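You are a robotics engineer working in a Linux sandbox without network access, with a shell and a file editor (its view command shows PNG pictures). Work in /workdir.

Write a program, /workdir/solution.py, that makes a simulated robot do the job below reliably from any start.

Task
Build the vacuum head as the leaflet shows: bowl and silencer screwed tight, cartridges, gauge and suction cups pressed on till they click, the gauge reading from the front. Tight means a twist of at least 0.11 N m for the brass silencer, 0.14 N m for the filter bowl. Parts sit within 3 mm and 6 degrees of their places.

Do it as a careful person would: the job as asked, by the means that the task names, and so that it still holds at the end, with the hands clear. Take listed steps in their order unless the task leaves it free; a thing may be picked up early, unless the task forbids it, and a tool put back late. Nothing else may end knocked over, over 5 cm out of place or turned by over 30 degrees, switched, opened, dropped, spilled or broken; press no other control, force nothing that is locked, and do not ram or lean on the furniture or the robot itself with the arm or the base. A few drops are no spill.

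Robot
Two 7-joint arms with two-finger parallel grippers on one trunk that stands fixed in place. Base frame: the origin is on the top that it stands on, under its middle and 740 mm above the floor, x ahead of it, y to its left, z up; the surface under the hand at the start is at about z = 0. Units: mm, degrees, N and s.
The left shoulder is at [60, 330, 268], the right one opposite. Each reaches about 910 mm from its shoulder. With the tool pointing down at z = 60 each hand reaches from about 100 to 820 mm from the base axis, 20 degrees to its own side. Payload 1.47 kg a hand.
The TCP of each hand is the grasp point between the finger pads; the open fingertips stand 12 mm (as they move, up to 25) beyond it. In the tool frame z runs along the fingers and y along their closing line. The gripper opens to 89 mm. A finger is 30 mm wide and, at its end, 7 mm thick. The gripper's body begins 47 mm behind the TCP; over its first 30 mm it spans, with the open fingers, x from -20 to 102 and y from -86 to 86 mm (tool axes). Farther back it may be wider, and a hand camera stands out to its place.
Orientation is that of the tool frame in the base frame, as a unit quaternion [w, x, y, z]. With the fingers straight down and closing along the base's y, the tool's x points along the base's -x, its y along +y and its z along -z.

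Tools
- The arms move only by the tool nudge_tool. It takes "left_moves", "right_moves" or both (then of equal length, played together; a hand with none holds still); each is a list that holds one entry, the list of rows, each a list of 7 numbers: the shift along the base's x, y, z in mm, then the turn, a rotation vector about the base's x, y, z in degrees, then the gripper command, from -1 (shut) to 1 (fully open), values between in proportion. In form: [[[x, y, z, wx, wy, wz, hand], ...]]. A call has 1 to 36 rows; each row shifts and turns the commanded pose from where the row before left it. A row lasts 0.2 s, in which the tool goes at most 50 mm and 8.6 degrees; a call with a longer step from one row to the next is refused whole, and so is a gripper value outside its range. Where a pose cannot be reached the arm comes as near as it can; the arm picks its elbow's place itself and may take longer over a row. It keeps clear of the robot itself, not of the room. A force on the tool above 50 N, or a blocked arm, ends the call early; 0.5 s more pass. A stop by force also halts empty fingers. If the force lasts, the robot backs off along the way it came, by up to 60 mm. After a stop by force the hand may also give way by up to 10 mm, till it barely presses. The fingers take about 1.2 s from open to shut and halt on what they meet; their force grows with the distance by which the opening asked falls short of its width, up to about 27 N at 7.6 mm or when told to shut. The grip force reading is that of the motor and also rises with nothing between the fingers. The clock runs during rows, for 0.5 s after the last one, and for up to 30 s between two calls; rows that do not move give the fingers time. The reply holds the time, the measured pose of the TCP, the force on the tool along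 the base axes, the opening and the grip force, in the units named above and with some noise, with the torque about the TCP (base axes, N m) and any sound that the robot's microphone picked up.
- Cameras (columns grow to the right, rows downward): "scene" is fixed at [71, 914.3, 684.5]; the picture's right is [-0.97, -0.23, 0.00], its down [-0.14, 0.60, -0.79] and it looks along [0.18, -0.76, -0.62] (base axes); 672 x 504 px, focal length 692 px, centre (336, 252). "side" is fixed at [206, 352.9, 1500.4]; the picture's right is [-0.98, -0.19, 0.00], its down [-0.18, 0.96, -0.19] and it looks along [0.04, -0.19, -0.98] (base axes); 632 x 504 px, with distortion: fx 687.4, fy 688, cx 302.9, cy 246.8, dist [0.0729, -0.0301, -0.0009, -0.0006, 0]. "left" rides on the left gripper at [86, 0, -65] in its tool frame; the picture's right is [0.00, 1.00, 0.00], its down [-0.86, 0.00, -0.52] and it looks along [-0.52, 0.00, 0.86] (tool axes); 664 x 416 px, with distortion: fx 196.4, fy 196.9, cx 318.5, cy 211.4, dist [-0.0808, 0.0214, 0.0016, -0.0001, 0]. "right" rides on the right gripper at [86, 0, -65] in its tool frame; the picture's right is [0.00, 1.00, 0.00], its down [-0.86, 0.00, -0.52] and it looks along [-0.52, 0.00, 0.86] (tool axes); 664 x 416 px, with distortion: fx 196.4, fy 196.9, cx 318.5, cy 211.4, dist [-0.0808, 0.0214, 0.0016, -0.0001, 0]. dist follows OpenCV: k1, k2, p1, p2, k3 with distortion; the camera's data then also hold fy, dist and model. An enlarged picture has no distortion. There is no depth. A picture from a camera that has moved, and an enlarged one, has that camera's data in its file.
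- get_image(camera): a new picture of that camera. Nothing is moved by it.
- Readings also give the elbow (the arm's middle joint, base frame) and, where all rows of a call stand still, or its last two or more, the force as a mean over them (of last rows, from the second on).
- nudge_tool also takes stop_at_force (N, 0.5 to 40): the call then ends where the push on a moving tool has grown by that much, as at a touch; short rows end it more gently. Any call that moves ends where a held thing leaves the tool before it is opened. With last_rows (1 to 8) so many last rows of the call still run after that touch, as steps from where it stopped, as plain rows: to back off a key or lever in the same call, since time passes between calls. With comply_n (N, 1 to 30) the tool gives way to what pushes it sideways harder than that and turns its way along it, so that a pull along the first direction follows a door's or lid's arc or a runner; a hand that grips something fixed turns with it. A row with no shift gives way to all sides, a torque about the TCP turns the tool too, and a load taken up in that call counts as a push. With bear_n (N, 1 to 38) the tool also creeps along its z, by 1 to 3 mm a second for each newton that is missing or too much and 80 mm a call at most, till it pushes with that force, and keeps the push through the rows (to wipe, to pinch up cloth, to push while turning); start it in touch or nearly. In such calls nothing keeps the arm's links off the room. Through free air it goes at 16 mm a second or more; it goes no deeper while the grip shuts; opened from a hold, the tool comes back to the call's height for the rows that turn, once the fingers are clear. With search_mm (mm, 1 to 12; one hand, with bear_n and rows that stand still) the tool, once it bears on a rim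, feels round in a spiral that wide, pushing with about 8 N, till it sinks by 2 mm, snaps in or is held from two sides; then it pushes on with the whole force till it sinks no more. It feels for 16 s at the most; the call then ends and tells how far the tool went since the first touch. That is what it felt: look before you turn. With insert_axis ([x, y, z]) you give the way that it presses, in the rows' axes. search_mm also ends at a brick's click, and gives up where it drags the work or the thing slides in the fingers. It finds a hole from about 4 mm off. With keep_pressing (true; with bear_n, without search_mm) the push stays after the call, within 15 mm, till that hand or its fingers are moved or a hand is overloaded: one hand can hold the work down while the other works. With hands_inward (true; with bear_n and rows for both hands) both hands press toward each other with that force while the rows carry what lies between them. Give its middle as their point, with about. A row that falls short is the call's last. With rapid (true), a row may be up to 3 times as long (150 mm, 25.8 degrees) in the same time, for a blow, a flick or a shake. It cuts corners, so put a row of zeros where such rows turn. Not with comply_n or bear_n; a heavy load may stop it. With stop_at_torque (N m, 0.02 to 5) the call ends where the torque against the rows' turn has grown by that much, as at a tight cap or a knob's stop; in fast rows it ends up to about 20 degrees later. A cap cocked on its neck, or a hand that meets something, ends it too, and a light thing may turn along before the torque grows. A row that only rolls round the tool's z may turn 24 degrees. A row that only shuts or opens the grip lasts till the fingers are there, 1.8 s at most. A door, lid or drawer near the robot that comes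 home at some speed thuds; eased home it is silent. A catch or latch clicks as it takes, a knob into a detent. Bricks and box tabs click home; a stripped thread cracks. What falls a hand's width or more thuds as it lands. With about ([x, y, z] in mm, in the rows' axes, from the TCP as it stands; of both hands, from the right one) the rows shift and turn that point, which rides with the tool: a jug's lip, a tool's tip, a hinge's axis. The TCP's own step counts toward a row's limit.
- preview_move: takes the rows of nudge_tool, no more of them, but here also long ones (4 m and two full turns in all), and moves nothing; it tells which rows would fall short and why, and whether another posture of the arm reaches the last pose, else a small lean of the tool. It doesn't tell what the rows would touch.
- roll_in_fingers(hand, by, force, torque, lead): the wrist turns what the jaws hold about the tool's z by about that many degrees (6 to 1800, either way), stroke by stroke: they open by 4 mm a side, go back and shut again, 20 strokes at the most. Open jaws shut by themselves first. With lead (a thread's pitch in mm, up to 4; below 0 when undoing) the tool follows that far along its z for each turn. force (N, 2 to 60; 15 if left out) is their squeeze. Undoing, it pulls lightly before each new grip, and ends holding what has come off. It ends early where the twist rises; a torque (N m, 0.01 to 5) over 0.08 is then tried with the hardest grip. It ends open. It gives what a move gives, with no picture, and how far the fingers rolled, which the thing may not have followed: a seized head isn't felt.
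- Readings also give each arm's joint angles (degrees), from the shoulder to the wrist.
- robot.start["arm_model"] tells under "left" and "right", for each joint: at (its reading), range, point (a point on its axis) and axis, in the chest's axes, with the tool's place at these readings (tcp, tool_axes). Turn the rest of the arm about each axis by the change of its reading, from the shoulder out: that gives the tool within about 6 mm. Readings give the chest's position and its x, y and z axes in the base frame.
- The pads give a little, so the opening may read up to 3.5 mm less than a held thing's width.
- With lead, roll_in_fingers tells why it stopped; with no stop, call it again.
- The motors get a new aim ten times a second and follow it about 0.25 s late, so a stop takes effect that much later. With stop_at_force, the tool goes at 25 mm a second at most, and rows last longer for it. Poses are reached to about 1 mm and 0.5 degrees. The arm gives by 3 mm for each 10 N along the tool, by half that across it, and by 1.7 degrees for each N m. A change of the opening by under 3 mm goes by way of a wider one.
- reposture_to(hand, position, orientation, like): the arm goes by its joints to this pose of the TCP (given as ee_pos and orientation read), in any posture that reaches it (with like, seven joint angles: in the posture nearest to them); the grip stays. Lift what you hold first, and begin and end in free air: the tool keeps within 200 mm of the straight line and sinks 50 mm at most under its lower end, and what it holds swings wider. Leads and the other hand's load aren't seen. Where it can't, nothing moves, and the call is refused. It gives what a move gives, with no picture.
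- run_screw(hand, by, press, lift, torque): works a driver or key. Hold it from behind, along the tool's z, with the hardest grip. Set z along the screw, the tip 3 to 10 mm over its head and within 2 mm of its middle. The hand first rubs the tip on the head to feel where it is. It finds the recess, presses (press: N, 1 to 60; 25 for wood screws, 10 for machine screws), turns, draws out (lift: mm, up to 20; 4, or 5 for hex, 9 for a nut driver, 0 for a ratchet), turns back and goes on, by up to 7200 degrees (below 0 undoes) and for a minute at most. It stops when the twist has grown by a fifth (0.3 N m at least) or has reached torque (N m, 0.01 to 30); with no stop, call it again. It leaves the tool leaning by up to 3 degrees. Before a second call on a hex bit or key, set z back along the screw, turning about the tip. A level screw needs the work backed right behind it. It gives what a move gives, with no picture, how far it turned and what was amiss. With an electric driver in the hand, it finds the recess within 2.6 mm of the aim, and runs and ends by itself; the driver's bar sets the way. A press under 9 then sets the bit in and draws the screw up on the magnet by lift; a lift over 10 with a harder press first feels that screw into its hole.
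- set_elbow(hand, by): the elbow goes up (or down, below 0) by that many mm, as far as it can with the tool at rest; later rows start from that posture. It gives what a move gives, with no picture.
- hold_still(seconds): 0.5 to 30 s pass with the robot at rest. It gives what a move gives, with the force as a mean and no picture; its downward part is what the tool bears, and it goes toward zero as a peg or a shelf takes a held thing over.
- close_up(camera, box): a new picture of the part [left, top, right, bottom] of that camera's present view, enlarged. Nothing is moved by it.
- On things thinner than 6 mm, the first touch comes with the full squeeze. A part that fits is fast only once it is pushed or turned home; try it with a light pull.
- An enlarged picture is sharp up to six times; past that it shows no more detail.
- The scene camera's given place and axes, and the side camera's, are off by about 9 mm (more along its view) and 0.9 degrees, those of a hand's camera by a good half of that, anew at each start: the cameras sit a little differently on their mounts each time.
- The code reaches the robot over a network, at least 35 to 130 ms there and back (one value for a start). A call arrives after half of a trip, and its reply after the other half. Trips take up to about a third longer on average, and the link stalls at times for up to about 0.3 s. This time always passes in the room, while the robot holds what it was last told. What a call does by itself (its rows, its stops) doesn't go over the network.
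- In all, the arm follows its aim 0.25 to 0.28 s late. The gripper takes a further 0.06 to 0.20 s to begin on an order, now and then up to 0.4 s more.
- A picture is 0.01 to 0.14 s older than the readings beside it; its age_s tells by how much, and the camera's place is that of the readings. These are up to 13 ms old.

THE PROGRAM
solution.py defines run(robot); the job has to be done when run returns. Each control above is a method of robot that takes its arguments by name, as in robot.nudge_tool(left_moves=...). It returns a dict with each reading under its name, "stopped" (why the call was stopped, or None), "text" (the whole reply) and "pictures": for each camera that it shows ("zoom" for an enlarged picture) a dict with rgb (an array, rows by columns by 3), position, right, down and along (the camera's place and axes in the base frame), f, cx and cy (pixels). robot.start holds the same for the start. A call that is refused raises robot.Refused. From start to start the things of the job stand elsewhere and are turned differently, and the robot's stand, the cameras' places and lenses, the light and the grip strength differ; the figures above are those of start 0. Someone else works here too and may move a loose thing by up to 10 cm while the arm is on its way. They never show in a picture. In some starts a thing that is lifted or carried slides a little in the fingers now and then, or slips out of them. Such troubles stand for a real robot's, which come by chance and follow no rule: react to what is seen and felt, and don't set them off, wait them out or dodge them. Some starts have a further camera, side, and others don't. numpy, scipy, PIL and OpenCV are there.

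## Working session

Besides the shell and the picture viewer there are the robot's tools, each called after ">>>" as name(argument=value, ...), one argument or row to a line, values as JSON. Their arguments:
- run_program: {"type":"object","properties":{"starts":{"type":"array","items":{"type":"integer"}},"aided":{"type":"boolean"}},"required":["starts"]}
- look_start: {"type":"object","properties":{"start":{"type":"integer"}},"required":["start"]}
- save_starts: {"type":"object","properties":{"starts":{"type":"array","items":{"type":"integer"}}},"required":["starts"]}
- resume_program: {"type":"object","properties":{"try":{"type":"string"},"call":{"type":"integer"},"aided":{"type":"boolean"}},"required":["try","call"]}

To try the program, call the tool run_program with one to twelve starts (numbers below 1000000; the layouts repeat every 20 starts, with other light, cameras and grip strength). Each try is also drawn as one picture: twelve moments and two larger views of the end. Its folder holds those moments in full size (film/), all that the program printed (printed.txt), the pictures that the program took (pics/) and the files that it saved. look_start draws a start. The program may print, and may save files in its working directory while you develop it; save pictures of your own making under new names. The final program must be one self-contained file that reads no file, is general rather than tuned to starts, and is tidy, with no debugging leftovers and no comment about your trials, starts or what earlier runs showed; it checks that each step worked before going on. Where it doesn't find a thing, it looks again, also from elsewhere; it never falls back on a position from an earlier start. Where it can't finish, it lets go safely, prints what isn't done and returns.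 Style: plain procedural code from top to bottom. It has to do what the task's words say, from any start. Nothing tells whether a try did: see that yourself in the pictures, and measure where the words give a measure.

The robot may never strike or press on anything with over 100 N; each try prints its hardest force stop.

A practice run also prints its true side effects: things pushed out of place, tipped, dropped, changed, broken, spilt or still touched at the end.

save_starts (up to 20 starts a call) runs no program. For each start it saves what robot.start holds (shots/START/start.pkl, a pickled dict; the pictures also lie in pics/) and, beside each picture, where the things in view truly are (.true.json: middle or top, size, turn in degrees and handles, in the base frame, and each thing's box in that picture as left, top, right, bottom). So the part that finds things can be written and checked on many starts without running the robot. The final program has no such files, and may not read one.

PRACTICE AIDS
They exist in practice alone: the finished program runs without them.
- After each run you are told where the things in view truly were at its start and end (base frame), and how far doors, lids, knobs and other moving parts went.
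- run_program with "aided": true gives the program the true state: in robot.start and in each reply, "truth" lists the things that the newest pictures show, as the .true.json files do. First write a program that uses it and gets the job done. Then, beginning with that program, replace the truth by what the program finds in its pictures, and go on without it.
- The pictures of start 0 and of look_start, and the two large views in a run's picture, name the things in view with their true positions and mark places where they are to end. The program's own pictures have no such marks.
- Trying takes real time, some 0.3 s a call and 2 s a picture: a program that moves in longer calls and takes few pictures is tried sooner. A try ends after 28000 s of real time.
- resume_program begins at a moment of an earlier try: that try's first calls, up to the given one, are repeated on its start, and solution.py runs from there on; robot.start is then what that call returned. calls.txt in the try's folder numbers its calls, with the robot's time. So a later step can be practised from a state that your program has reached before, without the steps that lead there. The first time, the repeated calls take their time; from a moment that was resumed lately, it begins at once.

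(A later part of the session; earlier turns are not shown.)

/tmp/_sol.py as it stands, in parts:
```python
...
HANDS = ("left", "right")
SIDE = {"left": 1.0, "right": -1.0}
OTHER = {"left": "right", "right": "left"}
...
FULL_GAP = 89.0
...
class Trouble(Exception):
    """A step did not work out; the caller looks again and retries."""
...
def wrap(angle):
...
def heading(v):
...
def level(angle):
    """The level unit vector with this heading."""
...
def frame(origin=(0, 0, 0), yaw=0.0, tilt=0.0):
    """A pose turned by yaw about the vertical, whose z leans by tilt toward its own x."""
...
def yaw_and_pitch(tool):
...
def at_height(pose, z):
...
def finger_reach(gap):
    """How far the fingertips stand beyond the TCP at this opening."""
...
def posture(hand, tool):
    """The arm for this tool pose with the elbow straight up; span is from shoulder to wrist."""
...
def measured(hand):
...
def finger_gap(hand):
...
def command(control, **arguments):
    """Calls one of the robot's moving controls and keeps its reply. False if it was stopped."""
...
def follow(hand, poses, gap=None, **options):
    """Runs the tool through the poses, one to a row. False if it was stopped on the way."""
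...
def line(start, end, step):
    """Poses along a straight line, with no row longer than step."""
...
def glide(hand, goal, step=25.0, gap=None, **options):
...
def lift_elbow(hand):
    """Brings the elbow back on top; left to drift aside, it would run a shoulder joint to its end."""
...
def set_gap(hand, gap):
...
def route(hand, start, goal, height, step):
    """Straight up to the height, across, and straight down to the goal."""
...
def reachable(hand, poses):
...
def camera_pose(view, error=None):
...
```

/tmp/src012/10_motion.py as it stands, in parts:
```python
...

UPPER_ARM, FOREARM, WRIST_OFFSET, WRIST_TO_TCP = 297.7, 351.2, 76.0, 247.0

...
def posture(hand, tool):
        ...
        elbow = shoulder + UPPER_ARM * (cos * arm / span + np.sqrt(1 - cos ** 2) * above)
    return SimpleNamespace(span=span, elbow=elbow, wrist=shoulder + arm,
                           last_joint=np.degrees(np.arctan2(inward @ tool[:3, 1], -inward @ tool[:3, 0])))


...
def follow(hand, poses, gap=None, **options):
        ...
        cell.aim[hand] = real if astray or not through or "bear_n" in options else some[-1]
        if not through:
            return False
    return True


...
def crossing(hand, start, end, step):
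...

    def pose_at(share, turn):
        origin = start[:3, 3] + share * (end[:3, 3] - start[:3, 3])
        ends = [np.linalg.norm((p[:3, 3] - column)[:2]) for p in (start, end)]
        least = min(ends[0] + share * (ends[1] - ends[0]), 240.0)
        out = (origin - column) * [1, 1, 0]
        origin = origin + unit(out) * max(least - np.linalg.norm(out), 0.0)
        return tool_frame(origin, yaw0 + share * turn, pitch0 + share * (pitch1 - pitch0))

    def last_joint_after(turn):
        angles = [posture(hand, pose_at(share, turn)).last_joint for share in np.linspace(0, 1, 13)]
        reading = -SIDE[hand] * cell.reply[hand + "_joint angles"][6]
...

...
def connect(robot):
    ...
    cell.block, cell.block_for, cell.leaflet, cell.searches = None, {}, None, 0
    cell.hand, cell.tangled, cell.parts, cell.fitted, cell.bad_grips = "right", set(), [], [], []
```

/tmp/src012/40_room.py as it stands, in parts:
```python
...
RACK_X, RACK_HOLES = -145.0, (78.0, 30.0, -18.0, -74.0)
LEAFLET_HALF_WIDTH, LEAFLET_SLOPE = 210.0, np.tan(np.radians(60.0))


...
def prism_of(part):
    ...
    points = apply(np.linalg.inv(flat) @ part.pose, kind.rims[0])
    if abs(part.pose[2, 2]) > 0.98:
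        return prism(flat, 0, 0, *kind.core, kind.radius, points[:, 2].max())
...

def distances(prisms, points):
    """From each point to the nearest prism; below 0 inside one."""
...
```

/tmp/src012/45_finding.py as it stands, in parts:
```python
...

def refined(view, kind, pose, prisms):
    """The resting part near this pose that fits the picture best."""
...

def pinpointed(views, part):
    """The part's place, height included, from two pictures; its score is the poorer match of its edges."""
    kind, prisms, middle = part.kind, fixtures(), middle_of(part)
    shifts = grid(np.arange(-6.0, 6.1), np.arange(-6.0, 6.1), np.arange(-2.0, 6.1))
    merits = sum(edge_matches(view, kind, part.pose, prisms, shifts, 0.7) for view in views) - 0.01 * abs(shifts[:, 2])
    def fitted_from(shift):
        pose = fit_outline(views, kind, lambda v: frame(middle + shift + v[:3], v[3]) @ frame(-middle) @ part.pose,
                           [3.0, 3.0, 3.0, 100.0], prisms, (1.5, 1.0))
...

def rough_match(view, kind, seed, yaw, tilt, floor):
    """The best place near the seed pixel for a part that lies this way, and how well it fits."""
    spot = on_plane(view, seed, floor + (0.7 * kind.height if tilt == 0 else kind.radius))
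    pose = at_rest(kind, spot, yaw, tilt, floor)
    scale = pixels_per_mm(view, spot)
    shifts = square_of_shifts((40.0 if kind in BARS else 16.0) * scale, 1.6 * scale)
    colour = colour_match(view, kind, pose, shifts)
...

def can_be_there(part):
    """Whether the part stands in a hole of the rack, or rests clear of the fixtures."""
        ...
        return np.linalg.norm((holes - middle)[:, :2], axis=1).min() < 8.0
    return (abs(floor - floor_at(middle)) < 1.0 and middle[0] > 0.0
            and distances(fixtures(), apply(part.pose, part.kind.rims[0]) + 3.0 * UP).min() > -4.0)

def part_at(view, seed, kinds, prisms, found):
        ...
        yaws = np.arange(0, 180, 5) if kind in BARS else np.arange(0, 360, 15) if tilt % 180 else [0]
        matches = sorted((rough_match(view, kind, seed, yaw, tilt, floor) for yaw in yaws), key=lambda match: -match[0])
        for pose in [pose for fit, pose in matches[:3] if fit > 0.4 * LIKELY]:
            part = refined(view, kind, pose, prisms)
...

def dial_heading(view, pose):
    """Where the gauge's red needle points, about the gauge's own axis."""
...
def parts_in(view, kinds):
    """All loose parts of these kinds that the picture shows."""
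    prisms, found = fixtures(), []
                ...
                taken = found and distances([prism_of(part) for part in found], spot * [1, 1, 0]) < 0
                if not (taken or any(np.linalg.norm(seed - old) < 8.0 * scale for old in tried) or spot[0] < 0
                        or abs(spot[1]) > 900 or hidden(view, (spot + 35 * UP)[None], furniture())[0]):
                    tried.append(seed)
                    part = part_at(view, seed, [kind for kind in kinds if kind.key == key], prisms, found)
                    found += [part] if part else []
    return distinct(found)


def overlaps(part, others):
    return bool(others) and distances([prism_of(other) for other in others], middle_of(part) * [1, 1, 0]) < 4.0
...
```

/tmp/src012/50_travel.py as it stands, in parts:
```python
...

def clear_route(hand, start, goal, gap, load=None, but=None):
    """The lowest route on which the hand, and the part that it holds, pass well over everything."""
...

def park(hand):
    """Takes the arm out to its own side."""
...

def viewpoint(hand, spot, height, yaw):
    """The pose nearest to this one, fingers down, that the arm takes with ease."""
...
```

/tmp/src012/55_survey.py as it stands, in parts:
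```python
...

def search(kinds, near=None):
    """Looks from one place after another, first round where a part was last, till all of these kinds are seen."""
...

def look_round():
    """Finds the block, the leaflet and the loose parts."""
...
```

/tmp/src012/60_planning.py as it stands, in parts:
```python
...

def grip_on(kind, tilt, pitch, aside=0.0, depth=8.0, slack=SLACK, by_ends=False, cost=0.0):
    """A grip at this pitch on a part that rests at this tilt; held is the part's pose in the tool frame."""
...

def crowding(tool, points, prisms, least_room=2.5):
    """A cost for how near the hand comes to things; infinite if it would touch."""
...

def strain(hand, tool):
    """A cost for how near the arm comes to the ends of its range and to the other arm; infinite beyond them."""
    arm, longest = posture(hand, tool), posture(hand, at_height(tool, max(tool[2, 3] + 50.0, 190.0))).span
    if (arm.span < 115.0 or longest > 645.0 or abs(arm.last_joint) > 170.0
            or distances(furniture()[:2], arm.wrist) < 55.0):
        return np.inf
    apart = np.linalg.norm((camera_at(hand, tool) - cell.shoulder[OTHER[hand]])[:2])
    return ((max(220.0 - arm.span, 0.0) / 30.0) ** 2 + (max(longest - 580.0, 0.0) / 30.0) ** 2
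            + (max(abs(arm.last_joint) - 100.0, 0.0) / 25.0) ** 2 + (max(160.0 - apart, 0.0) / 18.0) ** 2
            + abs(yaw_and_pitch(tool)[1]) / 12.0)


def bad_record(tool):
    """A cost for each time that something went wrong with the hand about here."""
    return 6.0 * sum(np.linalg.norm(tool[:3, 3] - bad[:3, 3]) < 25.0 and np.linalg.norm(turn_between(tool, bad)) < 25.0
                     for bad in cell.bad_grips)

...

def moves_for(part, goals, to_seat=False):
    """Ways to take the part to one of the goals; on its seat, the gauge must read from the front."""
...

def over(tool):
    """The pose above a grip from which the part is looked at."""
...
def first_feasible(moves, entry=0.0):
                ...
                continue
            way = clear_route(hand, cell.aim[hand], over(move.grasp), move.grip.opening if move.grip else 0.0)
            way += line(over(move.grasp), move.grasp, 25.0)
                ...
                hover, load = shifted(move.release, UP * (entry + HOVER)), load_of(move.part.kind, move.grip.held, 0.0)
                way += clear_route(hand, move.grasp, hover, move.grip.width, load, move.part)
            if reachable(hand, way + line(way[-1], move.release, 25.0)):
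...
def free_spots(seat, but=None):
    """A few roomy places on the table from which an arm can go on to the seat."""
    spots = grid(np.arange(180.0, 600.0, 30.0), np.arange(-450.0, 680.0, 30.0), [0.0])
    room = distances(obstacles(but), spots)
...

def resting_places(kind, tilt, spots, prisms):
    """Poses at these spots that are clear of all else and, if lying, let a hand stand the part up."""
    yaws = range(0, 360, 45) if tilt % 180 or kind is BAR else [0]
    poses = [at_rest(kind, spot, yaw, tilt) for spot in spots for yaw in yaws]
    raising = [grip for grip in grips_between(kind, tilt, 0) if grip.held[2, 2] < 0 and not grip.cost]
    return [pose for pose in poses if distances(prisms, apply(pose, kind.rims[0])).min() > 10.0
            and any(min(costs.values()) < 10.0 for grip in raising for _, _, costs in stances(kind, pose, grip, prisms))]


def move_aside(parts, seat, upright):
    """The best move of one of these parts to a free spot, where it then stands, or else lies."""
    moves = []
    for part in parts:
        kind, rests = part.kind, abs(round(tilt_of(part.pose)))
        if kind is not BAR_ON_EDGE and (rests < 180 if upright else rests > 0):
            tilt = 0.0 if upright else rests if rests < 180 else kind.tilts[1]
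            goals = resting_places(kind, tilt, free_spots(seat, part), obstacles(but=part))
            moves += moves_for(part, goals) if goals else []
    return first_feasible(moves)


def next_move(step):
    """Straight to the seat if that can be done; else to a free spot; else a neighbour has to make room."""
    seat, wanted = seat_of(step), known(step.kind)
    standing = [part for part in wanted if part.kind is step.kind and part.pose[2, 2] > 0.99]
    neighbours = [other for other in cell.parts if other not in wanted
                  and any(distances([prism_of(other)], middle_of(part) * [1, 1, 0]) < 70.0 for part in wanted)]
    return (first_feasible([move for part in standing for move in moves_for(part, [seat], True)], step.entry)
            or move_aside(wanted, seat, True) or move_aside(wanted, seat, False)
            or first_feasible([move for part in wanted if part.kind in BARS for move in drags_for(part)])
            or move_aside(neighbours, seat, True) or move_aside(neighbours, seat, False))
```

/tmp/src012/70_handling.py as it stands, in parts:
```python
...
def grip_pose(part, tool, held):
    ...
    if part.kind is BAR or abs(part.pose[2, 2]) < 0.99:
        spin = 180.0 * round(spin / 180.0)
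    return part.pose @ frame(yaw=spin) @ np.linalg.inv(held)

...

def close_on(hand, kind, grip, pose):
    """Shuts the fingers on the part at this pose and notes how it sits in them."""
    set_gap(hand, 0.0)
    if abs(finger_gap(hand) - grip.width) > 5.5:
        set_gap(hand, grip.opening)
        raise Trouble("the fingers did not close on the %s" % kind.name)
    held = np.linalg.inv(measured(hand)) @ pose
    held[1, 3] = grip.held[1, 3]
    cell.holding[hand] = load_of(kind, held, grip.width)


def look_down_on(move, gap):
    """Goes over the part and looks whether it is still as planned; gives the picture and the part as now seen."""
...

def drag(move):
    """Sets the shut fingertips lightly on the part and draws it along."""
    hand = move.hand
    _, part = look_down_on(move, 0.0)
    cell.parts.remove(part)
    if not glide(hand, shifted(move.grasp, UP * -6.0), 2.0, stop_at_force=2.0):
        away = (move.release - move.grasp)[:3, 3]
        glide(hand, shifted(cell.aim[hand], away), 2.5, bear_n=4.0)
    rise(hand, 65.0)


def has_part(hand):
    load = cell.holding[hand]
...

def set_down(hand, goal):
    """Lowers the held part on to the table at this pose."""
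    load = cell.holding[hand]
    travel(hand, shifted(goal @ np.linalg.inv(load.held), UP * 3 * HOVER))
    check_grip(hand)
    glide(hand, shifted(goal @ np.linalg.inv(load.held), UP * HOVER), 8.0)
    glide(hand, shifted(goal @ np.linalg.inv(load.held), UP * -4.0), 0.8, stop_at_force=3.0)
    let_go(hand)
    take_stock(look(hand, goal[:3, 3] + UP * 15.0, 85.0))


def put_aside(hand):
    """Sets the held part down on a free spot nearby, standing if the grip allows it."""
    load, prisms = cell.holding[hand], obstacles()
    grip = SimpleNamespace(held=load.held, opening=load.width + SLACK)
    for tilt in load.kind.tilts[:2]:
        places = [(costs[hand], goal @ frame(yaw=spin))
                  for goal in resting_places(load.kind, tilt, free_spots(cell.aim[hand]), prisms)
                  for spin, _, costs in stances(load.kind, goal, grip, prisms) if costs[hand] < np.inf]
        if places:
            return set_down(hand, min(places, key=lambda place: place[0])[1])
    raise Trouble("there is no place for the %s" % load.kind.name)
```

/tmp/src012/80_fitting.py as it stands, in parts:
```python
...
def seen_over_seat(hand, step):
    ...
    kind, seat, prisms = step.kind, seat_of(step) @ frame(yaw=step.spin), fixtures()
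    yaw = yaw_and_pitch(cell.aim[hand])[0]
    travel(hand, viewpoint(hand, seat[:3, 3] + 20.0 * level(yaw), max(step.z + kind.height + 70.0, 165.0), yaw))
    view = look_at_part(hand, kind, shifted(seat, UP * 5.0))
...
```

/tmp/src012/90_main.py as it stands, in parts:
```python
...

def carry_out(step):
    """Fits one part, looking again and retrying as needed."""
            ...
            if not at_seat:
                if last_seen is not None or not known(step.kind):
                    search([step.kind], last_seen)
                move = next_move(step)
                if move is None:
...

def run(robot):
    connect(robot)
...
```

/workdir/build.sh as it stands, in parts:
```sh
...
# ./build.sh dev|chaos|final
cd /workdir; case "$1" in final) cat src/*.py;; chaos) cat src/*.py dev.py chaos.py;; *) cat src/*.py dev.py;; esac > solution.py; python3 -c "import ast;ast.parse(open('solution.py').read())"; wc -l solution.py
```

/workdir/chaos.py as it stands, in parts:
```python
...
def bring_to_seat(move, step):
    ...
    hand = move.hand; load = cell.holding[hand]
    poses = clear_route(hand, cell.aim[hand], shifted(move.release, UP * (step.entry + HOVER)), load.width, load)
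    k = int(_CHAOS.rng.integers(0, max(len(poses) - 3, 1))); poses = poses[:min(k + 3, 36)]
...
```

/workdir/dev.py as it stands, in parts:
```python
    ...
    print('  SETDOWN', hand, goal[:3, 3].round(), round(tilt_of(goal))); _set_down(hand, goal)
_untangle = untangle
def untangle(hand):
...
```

View /tmp/m.png

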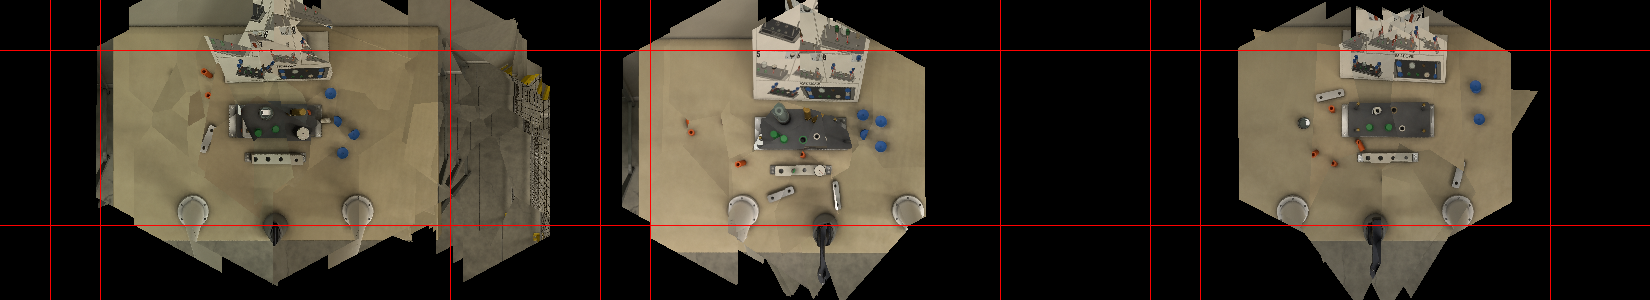

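```bash
cd /workdir && python3 - <<'E'
from ed import *
# ---------------- motion
p='src/10_motion.py'
rep(p,'''    return SimpleNamespace(span=span, elbow=elbow, wrist=shoulder + arm,
''','''    forearm = unit(shoulder + arm - elbow)
    roll_axis = unit(forearm - FOREARM_SKEW * unit(np.cross(forearm, np.cross(above, forearm))))
    return SimpleNamespace(span=span, elbow=elbow, wrist=shoulder + arm, bend=np.degrees(np.arccos(roll_axis @ axis)),
''')
rep(p,"UPPER_ARM, FOREARM, WRIST_OFFSET, WRIST_TO_TCP = 297.7, 351.2, 76.0, 247.0","UPPER_ARM, FOREARM, FOREARM_SKEW, WRIST_OFFSET, WRIST_TO_TCP = 297.7, 351.2, 0.226, 76.0, 247.0")
rep(p,'''        if not through:
            return False
    return True''','''        if not through or astray and first + 36 < len(poses):
            return False
    return True''')
sub(p,"    def pose_at(share, turn):","    def last_joint_after",'''    def pose_at(share, turn):
        pose = tool_frame(start[:3, 3] + share * (end - start)[:3, 3], yaw0 + share * turn,
                          pitch0 + share * (pitch1 - pitch0))
        for back in (0.0, WRIST_TO_TCP):
            first, last, out = ((apply(p, UP * -back) - column) * [1, 1, 0] for p in (start, end, pose))
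            least = min((1 - share) * np.linalg.norm(first) + share * np.linalg.norm(last), 240.0)
            pose = shifted(pose, unit(out) * max(least - np.linalg.norm(out), 0.0))
        return pose

''')
rep('src/20_camera.py','XX','XX') if 0 else None
rep(p,'''    cell.hand, cell.tangled, cell.parts, cell.fitted, cell.bad_grips = "right", set(), [], [], []
''','''    cell.hand, cell.tangled, cell.parts, cell.fitted = "right", set(), [], []
    cell.bad_grips, cell.dead_ends, cell.hints, cell.empty_spots = [], [], [], []
''')
E
cat > /tmp/a.py <<'E'
from lab import *
src(); c=G['cell']
R=[]
for run in ('012_start109','012_start107','012_start114','012_start105'):
    d=pickle.load(open(f'runs/{run}/log.pkl','rb'))
    class Q: start=d['start']
    G['connect'](Q)
    for x in d['calls']:
        r=x.get('reply')
        if r and x['name']=='nudge_tool' and 'travel' in x['where']:
            h='left' if 'left_moves' in x['kw'] else 'right'; c.reply=r; T=G['measured'](h); a=G['posture'](h,T)
            R.append([a.bend,r[h+'_joint angles'][5],np.linalg.norm(a.elbow-r[h+'_elbow']),G['yaw_and_pitch'](T)[1]])
R=np.array(R); print(np.percentile(R[:,0]-R[:,1],[1,10,50,90,99])); print(R[np.argsort(R[:,0])[:14]].round())
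for r in (300,380,420,460):
    T=G['tool_frame'](c.shoulder['left']*[1,1,0]+r*G['level'](55)+[0,0,200],55); print(r,G['posture']('left',T).elbow)
E
python3 - < /tmp/a.py
```

```text
[-37.04 -11.41  -0.42   0.84  20.81]
[[  8.   8.  10.  25.]
 [ 10.  44. 323. -36.]
 [ 12.  16.  73.  53.]
 [ 13.  12.  68. -40.]
 [ 13. -34.  48.  50.]
 [ 14. -12. 110. -40.]
 [ 17.  16.   2.  30.]
 [ 19.  19.  25. -45.]
 [ 19.   5.  58.  50.]
 [ 20.   7.  56.  50.]
 [ 22.  10. 110.  25.]
 [ 27.  16.  49.  53.]
 [ 28.  28.   2.   0.]
 [ 28.   7. 167.  53.]]
300 [ -5.07 236.88 543.09]
380 [ 44.73 308.01 564.48]
420 [ 67.86 341.04 565.4 ]
460 [ 89.95 372.59 561.15]
```

```bash
cd /workdir && python3 - <<'E'
from ed import *
# ---------------- room
p='src/40_room.py'
rep(p,"LEAFLET_HALF_WIDTH, LEAFLET_SLOPE = 210.0, np.tan(np.radians(60.0))","LEAFLET_HALF_WIDTH, LEAFLET_SLOPE = 210.0, np.tan(np.radians(60.0))\nTABLE_HALF_WIDTH = 650.0")
rep(p,'''def distances(prisms, points):''','''def on_table(spot):
    return spot[0] > -40.0 and abs(spot[1] - cell.block[1, 3]) < TABLE_HALF_WIDTH - 15.0


def distances(prisms, points):''')
rep(p,'''    if abs(part.pose[2, 2]) > 0.98:''','''    if abs(part.pose[2, 2]) > 0.99:''')
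# ---------------- finding
p='src/45_finding.py'
sub(p,"def refined(view","def pinpointed",'''def nudged(part, shift, turn):
    """The part's pose, shifted, and turned about its middle by a rotation vector."""
    pose, middle = part.pose.copy(), middle_of(part)
    pose[:3, :3] = cv2.Rodrigues(np.radians(turn))[0] @ pose[:3, :3]
    return shifted(pose, middle + shift - apply(pose, UP * part.kind.height / 2))


def refined(view, kind, pose, prisms):
    """The part near this pose, at the same height and lean, that fits the picture best."""
    part = Part(kind=kind, pose=pose, dial=0.0)
    part.pose = fit_outline([view], kind, lambda v: nudged(part, v * [1, 1, 0], v * UP), [5.0, 5.0, 100.0], prisms)
    part.score = likeness(view, kind, part.pose, prisms)
    return part


''')
rep(p,'''    kind, prisms, middle = part.kind, fixtures(), middle_of(part)
    shifts''','''    kind, prisms = part.kind, fixtures()
    shifts''')
rep(p,"lambda v: frame(middle + shift + v[:3], v[3]) @ frame(-middle) @ part.pose,","lambda v: nudged(part, shift + v[:3], v[3] * UP),")
sub(p,"def rough_match","def can_be_there",'''def rough_match(view, kind, pose, reach):
    """How well the part fits the picture within reach of this pose, and the pose at that height where it fits best."""
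    middle = apply(pose, UP * kind.height / 2)
    scale = pixels_per_mm(view, middle)
    shifts = square_of_shifts((reach + kind.core[0] / 2) * scale, 1.6 * scale)
    colour = colour_match(view, kind, pose, shifts)
    some = np.argsort(-colour)[:120]
    _, pixels, normals, _ = seen_outline(view, kind, pose)
    blur = blur_for(view, pose, 1.0 if abs(pose[2, 2]) > 0.99 else 1.5)
    match = colour[some] * edge_strength(view, pixels + shifts[some, None], normals, blur).mean(1)
    return match.max(), shifted(pose, on_plane(view, project(view, middle) + shifts[some[match.argmax()]], middle[2]) - middle)


''')
rep(p,'''    return (abs(floor - floor_at(middle)) < 1.0 and middle[0] > 0.0
''','''    return (abs(floor - floor_at(middle)) < 1.0 and on_table(middle) and not seen_empty(part.kind, middle)
''')
rep(p,'''def can_be_there(part):''','''def seen_empty(kind, spot):
    return any(name == kind.name and np.linalg.norm((spot - empty)[:2]) < 20.0 for name, empty in cell.empty_spots)


def can_be_there(part):''')
rep(p,'''        matches = sorted((rough_match(view, kind, seed, yaw, tilt, floor) for yaw in yaws), key=lambda match: -match[0])
''','''        spot = on_plane(view, seed, floor + (0.7 * kind.height if tilt == 0 else kind.radius))
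        matches = sorted((rough_match(view, kind, at_rest(kind, spot, yaw, tilt, floor), 16.0) for yaw in yaws),
                         key=lambda match: -match[0])
''')
rep(p,'''def dial_heading(''','''def leanings(kind):
    """Orientations all round, for a part that may lean on something."""
    if kind in BARS:
        leans = [frame(yaw=axis, tilt=angle) @ frame(yaw=-axis) for axis in (0, 90) for angle in (-40, -20, 20, 40)]
        return [frame(yaw=yaw) @ lean for yaw in range(0, 180, 6) for lean in [np.eye(4)] + leans]
    return [frame(yaw=yaw, tilt=tilt) for tilt in range(0, 181, 15)
            for yaw in np.arange(0.0, 360.0, 15.0 / max(np.sin(np.radians(tilt)), 0.04))]


def meeting_point(eyes, points):
    """Where the rays from the eyes through the points come nearest, and by how much they miss."""
    across = np.array([np.eye(3) - np.outer(ray, ray) for ray in unit(points - eyes)])
    point = np.linalg.solve(across.sum(0), np.einsum("kij,kj->i", across, eyes))
    return point, np.linalg.norm(np.einsum("kij,kj->ki", across, point - eyes), axis=1).mean()


def plain_pose(part):
    """The part's pose without a spin about its own axis, and without a lean too small to tell."""
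    axis = part.pose[:3, 2]
    tilt = np.degrees(np.arccos(np.round(axis[2]) if abs(axis[2]) > 0.99 else axis[2]))
    if part.kind in BARS and tilt:
        return part.pose
    pose = frame(yaw=heading(part.pose[:3, 0] if part.kind in BARS else axis), tilt=tilt)
    return shifted(pose, middle_of(part) - apply(pose, UP * part.kind.height / 2))


def sighted(views, kind, spot, others):
    """The part near the spot, at any height and lean, that pictures from several sides agree on; else None."""
    eyes, half = np.array([camera_pose(view)[0][:3, 3] for view in views]), UP * kind.height / 2
    prisms, guesses, found = fixtures() + [prism_of(other) for other in others], [], []
    for leaning in leanings(kind):
        pose = frame(spot) @ leaning @ frame(-half)
        fits, poses = zip(*[rough_match(view, kind, pose, 28.0) for view in views])
        middle, miss = meeting_point(eyes, np.array([apply(moved, half) for moved in poses]))
        if distances(prisms, middle) > -10.0 and 0.0 < middle[2] < 170.0:
            guesses.append(Part(kind=kind, pose=shifted(pose, middle - spot), score=np.mean(fits) - 0.02 * miss, dial=0.0))
    for part in sorted(guesses, key=lambda guess: -guess.score)[:8]:
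        part.pose = fit_outline(views, kind, lambda v: nudged(part, v[:3], v[3:]), [5.0] * 3 + [30.0] * 3, prisms)
        part.pose = plain_pose(part)
        part.score = np.mean([likeness(view, kind, part.pose, prisms) for view in views])
        if part.score > 0.9 * LIKELY and lowest_z(kind, part.pose) > -4.0 and not same_place(part, others + cell.fitted):
            found.append(part)
    return max(found, key=lambda part: part.score, default=None)


def dial_heading(''')
rep(p,'''                if not (taken or any(np.linalg.norm(seed - old) < 8.0 * scale for old in tried) or spot[0] < 0
                        or abs(spot[1]) > 900 or hidden(view, (spot + 35 * UP)[None], furniture())[0]):''','''                if on_table(spot) and not (taken or any(np.linalg.norm(seed - old) < 8.0 * scale for old in tried)
                                           or hidden(view, (spot + 35 * UP)[None], furniture())[0]):''')
rep(p,'''                    found += [part] if part else []
''','''                    found += [part] if part else []
                    if not part or part.score < SURE:
                        cell.hints.append((key, on_plane(view, seed, floor_at(on_plane(view, seed, 70.0)) + 20.0)))
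''')
rep(p,'''    """All loose parts of these kinds that the picture shows."""''','''    """All loose parts of these kinds that the picture shows; patches that fit none well are kept as hints."""''')
rep(p,'''def overlaps(part, others):''','''def same_place(part, others):
    return any(np.linalg.norm(middle_of(other) - middle_of(part)) < 12.0 for other in others)


def overlaps(part, others):''')
# ---------------- travel
p='src/50_travel.py'
sub(p,"def clear_route","def park",'''def clear_routes(hand, start, goal, gap, load=None, but=None):
    """The routes, lowest first, on which the hand and the part that it holds pass well over everything."""
    if cell.leaflet is None:
        yield from (route(hand, start, goal, height, 42.0) for height in (215.0, 265.0))
        return
    points, prisms = hand_points(gap)[::3], obstacles(but)
    if load:
        points = np.concatenate([points, apply(load.held, load.kind.rims[0][::4])])
    at_ends = min(distances(prisms, apply(at_height(end, 320.0), points)).min() for end in (start, goal))
    for height in (125.0, 170.0, 215.0, 265.0, 320.0):
        poses = route(hand, start, goal, height, 30.0 if load else 42.0)
        room = min(distances(prisms, apply(pose, points)).min() for pose in poses if pose[2, 3] > height - 1.0)
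        if room > min(22.0, at_ends - 1.0) or height == 320.0:
            yield poses


def way_to(hand, goal, gap):
    """The lowest clear route to the goal that the arm can follow; else None."""
    load = cell.holding[hand]
    routes = clear_routes(hand, cell.aim[hand], goal, load.width if load else max(cell.gap[hand], gap or 0.0), load)
    return next((poses for poses in routes if reachable(hand, poses)), None)


def travel(hand, goal, gap=None):
    """Moves the hand to the goal over all that stands on the table."""
    way = way_to(hand, goal, gap)
    if not way and not cell.holding[hand]:
        untangle(hand)
        way = way_to(hand, goal, gap)
    if not way:
        raise Trouble("the %s arm has no way there" % hand)
    if not follow(hand, way, gap) and cell.reply["stopped"]:
        raise Trouble("the %s arm was stopped: %s" % (hand, cell.reply["stopped"]))
    if np.linalg.norm(measured(hand)[:3, 3] - goal[:3, 3]) > 10.0:
        cell.tangled.add(hand)
        raise Trouble("the %s arm fell short" % hand)
    lift_elbow(hand)


def rest_pose(hand):
    outward = 55.0 * SIDE[hand]
    return tool_frame(cell.shoulder[hand] * [1, 1, 0] + 410.0 * level(outward) + UP * 215.0, outward)


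def untangle(hand):
    """Takes the arm by its joints to its plain posture, high up at its own side."""
    high = at_height(rest_pose(hand), 350.0)
    x, y, z, w = map(float, Rotation.from_matrix(high[:3, :3]).as_quat())
    cell.tangled.discard(hand)
    for share in (0.0, 0.2, 0.4):
        glide(hand, at_height(shifted(cell.aim[hand], share * (high - cell.aim[hand])[:3, 3]), 350.0), 20.0)
        try:
            command("reposture_to", hand=hand, position=[*map(float, high[:3, 3])], orientation=[w, x, y, z],
                    like=[-55.0, -10.0, 0.0, 110.0, 0.0, 85.0, 0.0])
        except Trouble:
            continue
        cell.aim[hand] = measured(hand)
        return
    raise Trouble("the %s arm cannot get free" % hand)


''')
sub(p,"def viewpoint",None,'''def hand_for(spot):
    """The working hand, or the other if the spot is far over on that one's side."""
    return min(HANDS, key=lambda hand: np.linalg.norm(spot - cell.shoulder[hand]) - 120.0 * (hand == cell.hand))


def viewpoint(hand, spot, height, yaw):
    """The pose nearest to this one, fingers down, that is clear of things and that the arm takes with ease."""
    out = (spot - cell.shoulder[hand]) * [1, 1, 0]
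    for z in height + np.arange(0.0, 160.0, 20.0):
        radius = np.clip(np.linalg.norm(out), 250.0, 740.0 - 0.38 * z)
        pose = tool_frame(cell.shoulder[hand] * [1, 1, 0] + radius * unit(out) + UP * z,
                          heading(out) + np.clip(wrap(yaw - heading(out)), -135.0, 135.0))
        if cell.leaflet is None or distances(obstacles(), apply(pose, hand_points(FULL_GAP))).min() > 15.0:
            break
    return pose


''')
# ---------------- survey
p='src/55_survey.py'
sub(p,"def search(","def look_round",'''def examine(kind, spot):
    """Looks closely from three sides for a part that may lean or lie on something; notes it, or that none is there."""
    hand, views = hand_for(spot), []
    work_with(hand)
    for turn in (-120.0, 0.0, 120.0):
        yaw = heading(spot - cell.shoulder[hand]) + turn
        pose = viewpoint(hand, spot + 35.0 * level(yaw), spot[2] + 150.0, yaw)
        if way_to(hand, pose, FULL_GAP):
            travel(hand, pose, FULL_GAP)
            views.append(look(hand, spot, 80.0))
    cell.parts = [part for part in cell.parts if part.kind.name != kind.name
                  or np.linalg.norm((middle_of(part) - spot)[:2]) > 25.0]
    found = [sighted(views, shape, spot, cell.parts) for shape in (BARS if kind in BARS else [kind]) if len(views) > 1]
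    part = max(filter(None, found), key=lambda part: part.score, default=None)
    if part:
        part.dial = dial_heading(views[1], part.pose) if kind is GAUGE else 0.0
        cell.parts.append(part)
    else:
        cell.empty_spots.append((kind.name, spot))


def missing(kinds):
    return [kind for kind in kinds if sum(part.score > LIKELY + 0.05 for part in known(kind)) < still_loose(kind)]


def follow_hints(kind):
    """Examines the few spots where the pictures most often showed this kind's colour but no sure part."""
    sure = [prism_of(part) for part in cell.fitted + cell.parts if part.score > SURE] + furniture()
    spots = [spot for key, spot in cell.hints if key == kind.key and not seen_empty(kind, spot)
             and distances(sure, spot * [1, 1, 0]) > 3.0]
    for _ in range(3):
        if spots and missing([kind]):
            groups = [[other for other in spots if np.linalg.norm((other - spot)[:2]) < 35.0] for spot in spots]
            middle = np.mean(max(groups, key=len), axis=0)
            spots = [spot for spot in spots if np.linalg.norm((spot - middle)[:2]) > 35.0]
            examine(kind, middle)


def search(kinds, near=None):
    """Looks from one place after another, first round where a part was last, till all of these kinds are seen."""
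    rounds = [[(hand, lookout(hand, *spot), 340.0, 70.0 * (cell.searches % 3))
               for some in (LOOKOUTS[:2], LOOKOUTS[2:]) for hand in sorted(HANDS, key=lambda hand: hand != cell.hand)
               for spot in some]]
    cell.hints = []
    if near is not None:
        rounds.insert(0, [(hand_for(near), near, *how) for how in ((340.0, 0.0), (230.0, 170.0), (230.0, 60.0))])
        cell.hints = [(kind.key, near * [1, 1, 0] + UP * (floor_at(near) + 25.0)) for kind in kinds]
    for places in rounds:
        for place in places:
            if not missing(kinds):
                return
            try:
                take_stock(overview(*place))
            except Trouble as trouble:
                print("looking from elsewhere:", trouble)
        for kind in missing(kinds):
            follow_hints(kind)
    cell.searches += 1


''')
E
grep -n "fitted.append" src/*.py
```

```text
src/80_fitting.py:164:            cell.fitted.append(Part(kind=step.kind, pose=seat_of(step) @ frame(yaw=step.spin)))
```

```bash
cd /workdir && python3 - <<'E'
from ed import *
p='src/55_survey.py'
rep(p,"sure = [prism_of(part) for part in cell.fitted + cell.parts if part.score > SURE] + furniture()","sure = [prism_of(part) for part in cell.parts if part.score > SURE and part.kind.key == kind.key] + furniture()")
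p='src/60_planning.py'
sub(p,"def grip_on","def crowding",'''def grip_on(kind, tilt, pitch, aside=0.0, depth=8.0, slack=SLACK, skew=0.0, cost=0.0):
    """A grip at this pitch on a part that rests at this tilt; held is the part's pose in the tool frame."""
    pose = at_rest(kind, np.zeros(3), skew, tilt)
    width, hold = kind.width, apply(pose, UP * kind.hold)
    if skew:
        body = apply(pose, kind.rims[0])
        width, hold = np.ptp(body[:, 1]), (body.min(0) + body.max(0)) / 2
    corner = -12.0 * np.clip(pitch / 45.0, -1, 1)
    tool = tool_frame([0, 0, 0], 0.0, pitch)
    lift = (15.0 - abs(corner)) * abs(np.sin(np.radians(pitch))) - min(depth, hold[2] - 2.0)
    tool[:3, 3] = hold + [aside, 0.0, lift] - apply(tool, [corner, 0.0, finger_reach(width)])
    return SimpleNamespace(held=np.linalg.inv(tool) @ pose, width=width, opening=width + slack, skew=skew,
                           cost=cost + (SLACK - slack) / 2)


def grips_between(kind, from_tilt, to_tilt):
    """The grips for a move from one way of resting to another, the plainest first."""
    slacks, lying = (SLACK, SLACK / 2), from_tilt if from_tilt % 180 else to_tilt
    if kind is BAR:
        grips = [grip_on(kind, 0.0, pitch, aside, slack=slack, cost=(aside / 14.0) ** 2)
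                 for pitch in (0, 15, -15, 30, -30) for aside in (0, 20, -20, 38, -38) for slack in slacks]
    elif lying % 180 == 0:
        grips = [grip_on(kind, lying, pitch, aside, slack=slack, cost=abs(aside) / 3.0)
                 for pitch in (0, 15, -15, 30, -30) for aside in (0, 9, -9) for slack in slacks]
    elif from_tilt != to_tilt:
        half = abs(from_tilt - to_tilt) / 2
        grips = [grip_on(kind, side * lying, sign * (half + more), -side * back, 14.0, slack, cost=back / 3.0)
                 for side in (1, -1) for sign in (1, -1) for more in (0, 5, -5) for back in (0, 7, 13) for slack in slacks]
    else:
        grips = [grip_on(kind, lying, pitch, aside, depth, slack, skew,
                         7.0 - depth / 2 + abs(aside) / 3.0 + 3.0 * (skew % 180 > 0) + 2.0 * (skew % 90 > 0))
                 for skew in range(0, 360, 30) for pitch in (0, 20, -20) for aside in (0, 9, -9)
                 for depth in (14.0, 4.0) for slack in slacks]
    return sorted(grips, key=lambda grip: grip.cost)


''')
sub(p,"def strain","def bad_record",'''def strain(hand, tool):
    """A cost for how near the arm comes to the ends of its range and to the other arm; infinite beyond them."""
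    def beyond(excess, scale):
        return (max(excess, 0.0) / scale) ** 2

    arm, longest = posture(hand, tool), posture(hand, at_height(tool, max(tool[2, 3] + 50.0, 190.0))).span
    if (arm.span < 115.0 or longest > 645.0 or abs(arm.last_joint) > 170.0 or arm.bend < 10.0
            or distances(furniture()[:2], arm.wrist) < 55.0):
        return np.inf
    camera_apart, wrist_apart = np.linalg.norm(([camera_at(hand, tool), arm.wrist] - cell.shoulder[OTHER[hand]])[:, :2], axis=1)
    return (beyond(220.0 - arm.span, 30.0) + beyond(longest - 580.0, 30.0) + beyond(abs(arm.last_joint) - 100.0, 25.0)
            + beyond(35.0 - arm.bend, 8.0) + beyond(160.0 - camera_apart, 18.0) + beyond(230.0 - wrist_apart, 25.0)
            + abs(yaw_and_pitch(tool)[1]) / 12.0)


''')
sub(p,"def moves_for","def over(",'''def cheapest(some_stances):
    return min((cost for _, _, costs in some_stances for cost in costs.values()), default=np.inf)


def moves_for(part, goals, to_seat=False):
    """Ways to take the part to one of the goals, each a pose and a cost; on its seat the gauge must face the front."""
    kind, prisms, moves, best = part.kind, obstacles(but=part), [], np.inf
    aligned = to_seat and kind is GAUGE
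    for grip in grips_between(kind, abs(round(tilt_of(part.pose))), abs(round(tilt_of(goals[0][0])))):
        if grip.cost and grip.cost + 3.0 > best:
            break
        picks = stances(kind, part.pose, grip, prisms)
        for goal, goal_cost in goals:
            if grip.cost + cheapest(picks) + goal_cost >= best + (-3.0 if grip.cost else 10.0):
                continue
            places = None if aligned else stances(kind, goal, grip, prisms)
            for spin, grasp, pick_cost in picks:
                for goal_spin, release, place_cost in (
                        stances(kind, goal, grip, prisms, [spin + FRONT_DIAL - part.dial]) if aligned else places):
                    turn = abs(wrap(heading(release[:3, 1]) - heading(grasp[:3, 1]))) / 200.0
                    way = np.linalg.norm(release[:3, 3] - grasp[:3, 3]) / 200.0
                    for hand in HANDS:
                        cost = (grip.cost + goal_cost + turn + way + pick_cost[hand] + place_cost[hand]
                                + 10.0 * max(0.5 - part.score, 0.0) + 0.7 * (hand != cell.hand))
                        if cost < np.inf:
                            best = min(best, cost)
                            moves.append(SimpleNamespace(hand=hand, part=part, grip=grip, grasp=grasp, release=release,
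                                                         goal=goal @ frame(yaw=goal_spin), to_seat=to_seat, cost=cost))
    return moves


def strokes_for(part, prisms):
    """Strokes of the fingertips, each a start, a shift and a cost, that draw a part into the open or push a bar flat."""
    body = apply(part.pose, part.kind.rims[0])
    top = body[body[:, 2] > body[:, 2].max() - 2.5].mean(0)
    body[:, 2] = np.maximum(body[:, 2], body[:, 2].min() + 7.0)
    if part.kind is BAR_ON_EDGE:
        for side in (level(yaw_of(part.pose) + 90.0), level(yaw_of(part.pose) - 90.0)):
            if distances(prisms, body + 30.0 * side).min() > 0.0:
                yield top + 4.0 * UP - 28.0 * side, 48.0 * side, -60.0
    for way in (level(yaw_of(cell.block) + angle) for angle in range(0, 360, 45)):
        rooms = [distances(prisms, body + step * way).min() for step in np.arange(0.0, 160.0, 5.0)]
        for steps in (7, 14, 22, 31):
            if min(rooms[:steps + 1]) > min(rooms[0], 2.0) - 2.0 and on_table(top + 7.0 * steps * way):
                for ahead in (0.0, 8.0):
                    yield top + ahead * way, 5.0 * steps * way, steps / 3.0 + ahead / 2 - min(rooms[steps], 45.0)


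def drags_for(part):
    """Ways to make those strokes with the fingers shut."""
    prisms, points, moves = obstacles(but=part), hand_points(0.0), []
    for start, shift, cost in sorted(strokes_for(part, prisms), key=lambda stroke: stroke[2]):
        if len(moves) > 40:
            break
        for yaw in range(0, 360, 30):
            grasp = tool_frame(start + UP * finger_reach(0.0), yaw)
            release = shifted(grasp, shift)
            near = max(crowding(pose, points, prisms) for pose in [grasp] + line(grasp, release, 30.0)) + bad_record(grasp)
            costs = {hand: cost + near + strain(hand, grasp) + strain(hand, release) for hand in HANDS if near < np.inf}
            moves += [SimpleNamespace(hand=hand, part=part, grip=None, grasp=grasp, release=release, to_seat=False, cost=total)
                      for hand, total in costs.items() if total < np.inf]
    return moves


''')
rep(p,"way = clear_route(hand, cell.aim[hand], over(move.grasp), move.grip.opening if move.grip else 0.0)","way = next(clear_routes(hand, cell.aim[hand], over(move.grasp), move.grip.opening if move.grip else 0.0))")
rep(p,"way += clear_route(hand, move.grasp, hover, move.grip.width, load, move.part)","way += next(clear_routes(hand, move.grasp, hover, move.grip.width, load, move.part))")
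rep(p,"spots = grid(np.arange(180.0, 600.0, 30.0), np.arange(-450.0, 680.0, 30.0), [0.0])","spots = grid(np.arange(180.0, 600.0, 30.0), cell.block[1, 3] + np.arange(-510.0, 511.0, 30.0), [0.0])")
sub(p,"def resting_places",None,'''def resting_places(kind, tilt, spots, prisms):
    """Clear poses at these spots, each with a cost for how hard it will be to take the part up from there."""
    yaws = range(0, 360, 30) if tilt % 180 else range(0, 180, 45) if kind is BAR else [0]
    raising = [grip for grip in grips_between(kind, tilt, 0) if grip.held[2, 2] < 0 and not grip.cost]
    places = []
    for pose in (at_rest(kind, spot, yaw, tilt) for spot in spots for yaw in yaws):
        tried = any(np.linalg.norm(pose[:3, 3] - old[:3, 3]) < 110.0 and pose[:3, 2] @ old[:3, 2] > 0.6
                    for old in cell.dead_ends)
        if distances(prisms, apply(pose, kind.rims[0])).min() > 10.0:
            hard = min([cheapest(stances(kind, pose, grip, prisms)) for grip in raising] + [20.0])
            places.append((pose, 2.0 * hard + 30.0 * tried))
    return sorted(places, key=lambda place: place[1])[:12]


def move_aside(parts, seat, tilt_after):
    """The best move of one of these parts to a free spot; tilt_after gives its new tilt, or None to leave it."""
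    moves = []
    for part in parts:
        tilt = tilt_after(part.kind, abs(round(tilt_of(part.pose))))
        if tilt is not None and part.kind is not BAR_ON_EDGE:
            goals = resting_places(part.kind, tilt, free_spots(seat, part), obstacles(but=part))
            moves += moves_for(part, goals) if goals else []
    return first_feasible(moves)


def shift_aside(parts, seat):
    """A move that stands one of these parts on a free spot; else one that lays it there, or takes it there as it lies."""
    move = move_aside(parts, seat, lambda kind, tilt: 0.0 if tilt < 105 else None)
    if not move:
        cell.dead_ends += [part.pose for part in parts if abs(part.pose[2, 2]) < 0.9]
    return (move or move_aside(parts, seat, lambda kind, tilt: kind.tilts[1] if tilt == 180 else None)
            or move_aside(parts, seat, lambda kind, tilt: tilt if tilt and kind is not BAR else None))


def move_for(step, parts):
    """Straight to the seat if that can be done; else to a free spot; else into the open with the fingertips."""
    seat = seat_of(step)
    standing = [part for part in parts if part.kind is step.kind and part.pose[2, 2] > 0.99]
    return (first_feasible([move for part in standing for move in moves_for(part, [(seat, 0.0)], True)], step.entry)
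            or shift_aside(parts, seat)
            or first_feasible([move for part in parts if lowest_z(part.kind, part.pose) < 2.0 or part not in standing
                               or part.kind is BAR for move in drags_for(part)]))


def next_move(step):
    """A move for one of the step's parts, first of all one fallen on the block; else a neighbour has to make room."""
    wanted = known(step.kind)
    fallen = [part for part in wanted if floor_at(middle_of(part))]
    neighbours = [other for other in cell.parts if other not in wanted
                  and any(distances([prism_of(other)], middle_of(part) * [1, 1, 0]) < 70.0 for part in wanted)]
    return (move_for(step, fallen) or move_for(step, [part for part in wanted if part not in fallen])
            or shift_aside(neighbours, seat_of(step)))


''')
p='src/70_handling.py'
sub(p,"def close_on","def look_down_on",'''def close_on(hand, kind, grip, pose):
    """Shuts the fingers on the part at this pose and notes how it sits in them."""
    set_gap(hand, 0.0)
    if not (10.0 if grip.skew % 180 else grip.width - 5.5) < finger_gap(hand) < grip.width + 5.5:
        set_gap(hand, grip.opening)
        raise Trouble("the fingers did not close on the %s" % kind.name)
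    held = np.linalg.inv(measured(hand)) @ pose
    held[1, 3] = grip.held[1, 3]
    cell.holding[hand] = load_of(kind, held, finger_gap(hand) if grip.skew % 180 else grip.width)


''')
sub(p,"def drag(","def has_part",'''def drag(move):
    """Sets the shut fingertips lightly on the part, or beside it, and draws them along."""
    hand = move.hand
    _, part = look_down_on(move, 0.0)
    cell.parts.remove(part)
    if not glide(hand, shifted(move.grasp, UP * -8.0), 2.0, stop_at_force=2.0):
        rise(hand, -1.2)
    glide(hand, shifted(cell.aim[hand], (move.release - move.grasp)[:3, 3]), 4.0, stop_at_force=14.0)
    rise(hand, 65.0)


''')
sub(p,"def set_down",None,'''def set_down(hand, goal):
    """Lowers the held part on to the table at this pose."""
    load = cell.holding[hand]
    travel(hand, shifted(goal @ np.linalg.inv(load.held), UP * 3 * HOVER))
    if abs(load.held[1, 2]) < 0.2:
        check_grip(hand)
        glide(hand, shifted(goal @ np.linalg.inv(load.held), UP * HOVER), 8.0, stop_at_force=3.0)
    lowest = apply(goal @ np.linalg.inv(load.held), hand_points(load.width))[:, 2].min()
    glide(hand, shifted(goal @ np.linalg.inv(load.held), -UP * min(lowest, 8.0)), 0.8, stop_at_force=3.0)
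    let_go(hand)
    take_stock(look(hand, goal[:3, 3] + UP * 15.0, 85.0))


def put_aside(hand):
    """Sets the held part down on a free spot nearby, standing if the grip allows it."""
    load, prisms = cell.holding[hand], obstacles()
    grip = SimpleNamespace(held=load.held, opening=load.width + SLACK)
    for tilt in load.kind.tilts:
        places = [(costs[hand] + cost, goal @ frame(yaw=spin), tool)
                  for goal, cost in resting_places(load.kind, tilt, free_spots(cell.aim[hand]), prisms)
                  for spin, tool, costs in stances(load.kind, goal, grip, prisms) if costs[hand] < np.inf]
        for _, goal, tool in sorted(places, key=lambda place: place[0])[:8]:
            if way_to(hand, tool, None):
                return set_down(hand, goal)
    raise Trouble("there is no place for the %s" % load.kind.name)


''')
rep(p,'''        spin = 180.0 * round(spin / 180.0)
''','''        spin = 180.0 * round(spin / 180.0)
''')
p='src/80_fitting.py'
rep(p,'''    yaw = yaw_and_pitch(cell.aim[hand])[0]
    travel(hand, viewpoint''','''    yaw = yaw_and_pitch(cell.aim[hand])[0]
    travel(hand, viewpoint''')
p='src/90_main.py'
sub(p,"def carry_out","def run(",'''def look_afresh(kind):
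    """When no move is found: frees both arms, forgets the loose parts and looks for them again."""
    near = middle_of(known(kind)[0]) if known(kind) else None
    for hand in HANDS:
        park(hand)
        untangle(hand)
    cell.parts, cell.empty_spots = [], []
    search(KINDS, near)


def carry_out(step):
    """Fits one part, looking again and retrying as needed."""
    move, at_seat, last_seen, doubted, stuck = None, False, None, None, 0
    cell.empty_spots, cell.dead_ends = [], []
    for _ in range(30):
        try:
            if at_seat and fit(move, step):
                return True
            at_seat, move = False, None
            search([step.kind], last_seen) if last_seen is not None or not known(step.kind) else None
            move = next_move(step)
            if move is None:
                stuck += 1
                if stuck > 2:
                    return False
                look_afresh(step.kind)
            elif doubted is not None and np.linalg.norm(middle_of(move.part) - doubted) < 25.0:
                doubted, last_seen = None, middle_of(move.part)
                examine(move.part.kind, last_seen)
            elif move.to_seat:
                pick(move)
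                bring_to_seat(move, step)
                at_seat, last_seen = True, seat_of(step)[:3, 3]
            else:
                make_ready(move)
                last_seen = move.release[:3, 3]
        except Trouble as trouble:
            print("retrying:", trouble)
            last_seen, step.felt = measured(cell.hand)[:3, 3], 0
            if move:
                at_seat = move.to_seat and np.linalg.norm((last_seen - seat_of(step)[:3, 3])[:2]) < 60.0
                doubted = middle_of(move.part)
                cell.bad_grips.append(move.release if at_seat else move.grasp)
            recover(cell.hand)
    return False


''')
rep(p,'''            search([step.kind], last_seen) if last_seen is not None or not known(step.kind) else None
''','''            if last_seen is not None or not known(step.kind):
                search([step.kind], last_seen)
''')
rep('chaos.py',"poses = clear_route(hand, cell.aim[hand], shifted(move.release, UP * (step.entry + HOVER)), load.width, load)","poses = next(clear_routes(hand, cell.aim[hand], shifted(move.release, UP * (step.entry + HOVER)), load.width, load))\n    step.spin, step.felt, cell.heard = yaw_of(np.linalg.inv(seat_of(step)) @ move.goal), 0, ''")
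rep('dev.py',"_untangle = untangle","""_examine = examine
def examine(kind, spot):
    t = _time.time(); old = list(cell.parts); _examine(kind, spot); new = [p for p in cell.parts if p not in old]
    T = [t for t in cell.robot.truth or [] if kind.name.split()[-1] in t['name'] and np.linalg.norm((t['centre'] - spot)[:2]) < 70]
    print('  EXAMINE', kind.name, spot.round(), '->', *['%s tilt %.0f score %.2f' % (middle_of(p).round(), tilt_of(p.pose), p.score) for p in new], '| true', *['%s %s' % (np.round(t['centre']), t['tilt']) for t in T], '%.0fs' % (_time.time() - t))
_untangle = untangle""")
E
cat > /tmp/ex.py <<'E'
from lab import *
import time
src(); c=G['cell']; ims=[]
for run,idx,kind in CASES:
    V,d=load(run); vs=[V[i] for i in idx]; state(vs[0]); kind=G[kind]
    T=[t for v in vs for t in v.truth if kind.name.split()[-1] in t['name'] and t['tilt']>3]; t=T[0]
    spot=np.array(t['centre'],float)+[8,-6,0]; spot[2]=G['floor_at'](spot)+20
    others=[p for p in c.parts if np.linalg.norm((G['middle_of'](p)-spot)[:2])>25 or p.kind.name!=kind.name]
    t0=time.time(); p=G['sighted'](vs,kind,spot,others)
    print(run,[(v.tag[:8],G['camera_pose'](v)[0][:3,3].round().tolist()) for v in vs]); print('   true',t['centre'],t['tilt'],'->',p and (G['middle_of'](p),round(G['tilt_of'](p.pose)),round(p.score,2)),'%.0fs'%(time.time()-t0))
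    for v in vs[:2]:
        im=overlay(v,[p] if p else []); ims.append(crop(im,G['project'](v,spot)*2,400,300))
mont('/tmp/m.png',ims,4,400)
E
rm -f /tmp/m.png; (echo "CASES=[('012_start101',[44,50,58],'CARTRIDGE'),('012_start103',[110,111,112],'BOWL'),('012_start106',[93,94,95],'SLEEVE'),('012_start100',[19,20,21],'ELEMENT'),('012_start108',[164,170,172],'BAR_ON_EDGE'),('012_start111',[67,68,69],'GAUGE')]"; cat /tmp/ex.py) | python3 -
```

```text
012_start101 [('look_dow', [222.0, 215.0, 185.0]), ('look_dow', [298.0, 49.0, 164.0]), ('look_dow', [121.0, 96.0, 164.0])]
   true [223.0, 125.0, 30.0] 19 -> (array([223.17, 125.72,  29.99]), 17, np.float64(0.68)) 3s
012_start103 [('overview', [400.0, 126.0, 395.0]), ('overview', [410.0, -36.0, 285.0]), ('overview', [470.0, 84.0, 285.0])]
   true [400.0, 35.0, 86.0] 29 -> (array([398.86,  35.21,  85.57]), 29, np.float64(0.47)) 3s
012_start106 [('look_dow', [237.0, 185.0, 211.0]), ('look_dow', [236.0, 187.0, 210.0]), ('look_dow', [238.0, 188.0, 212.0])]
   true [244.0, 187.0, 23.0] 89 -> (array([244.76, 188.04,  25.07]), 88, np.float64(0.85)) 2s
012_start100 [('overview', [412.0, 185.0, 402.0]), ('look_dow', [505.0, 207.0, 179.0]), ('pick<mak', [503.0, 207.0, 107.0])]
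   true [390.0, 63.0, 66.0] 105 -> None 18s
012_start108 [('overview', [430.0, 55.0, 402.0]), ('overview', [373.0, 186.0, 409.0]), ('overview', [445.0, 144.0, 299.0])]
   true [372.0, 103.0, 64.0] 90 -> (array([374.06,  99.64,  64.06]), -3, np.float64(0.54)) 4s
012_start111 [('overview', [383.0, -200.0, 407.0]), ('overview', [306.0, -163.0, 405.0]), ('overview', [330.0, 11.0, 296.0])]
   true [310.0, -76.0, 20.0] 90 -> (array([309.99, -75.53,  20.74]), 90, np.float64(0.56)) 3s
```

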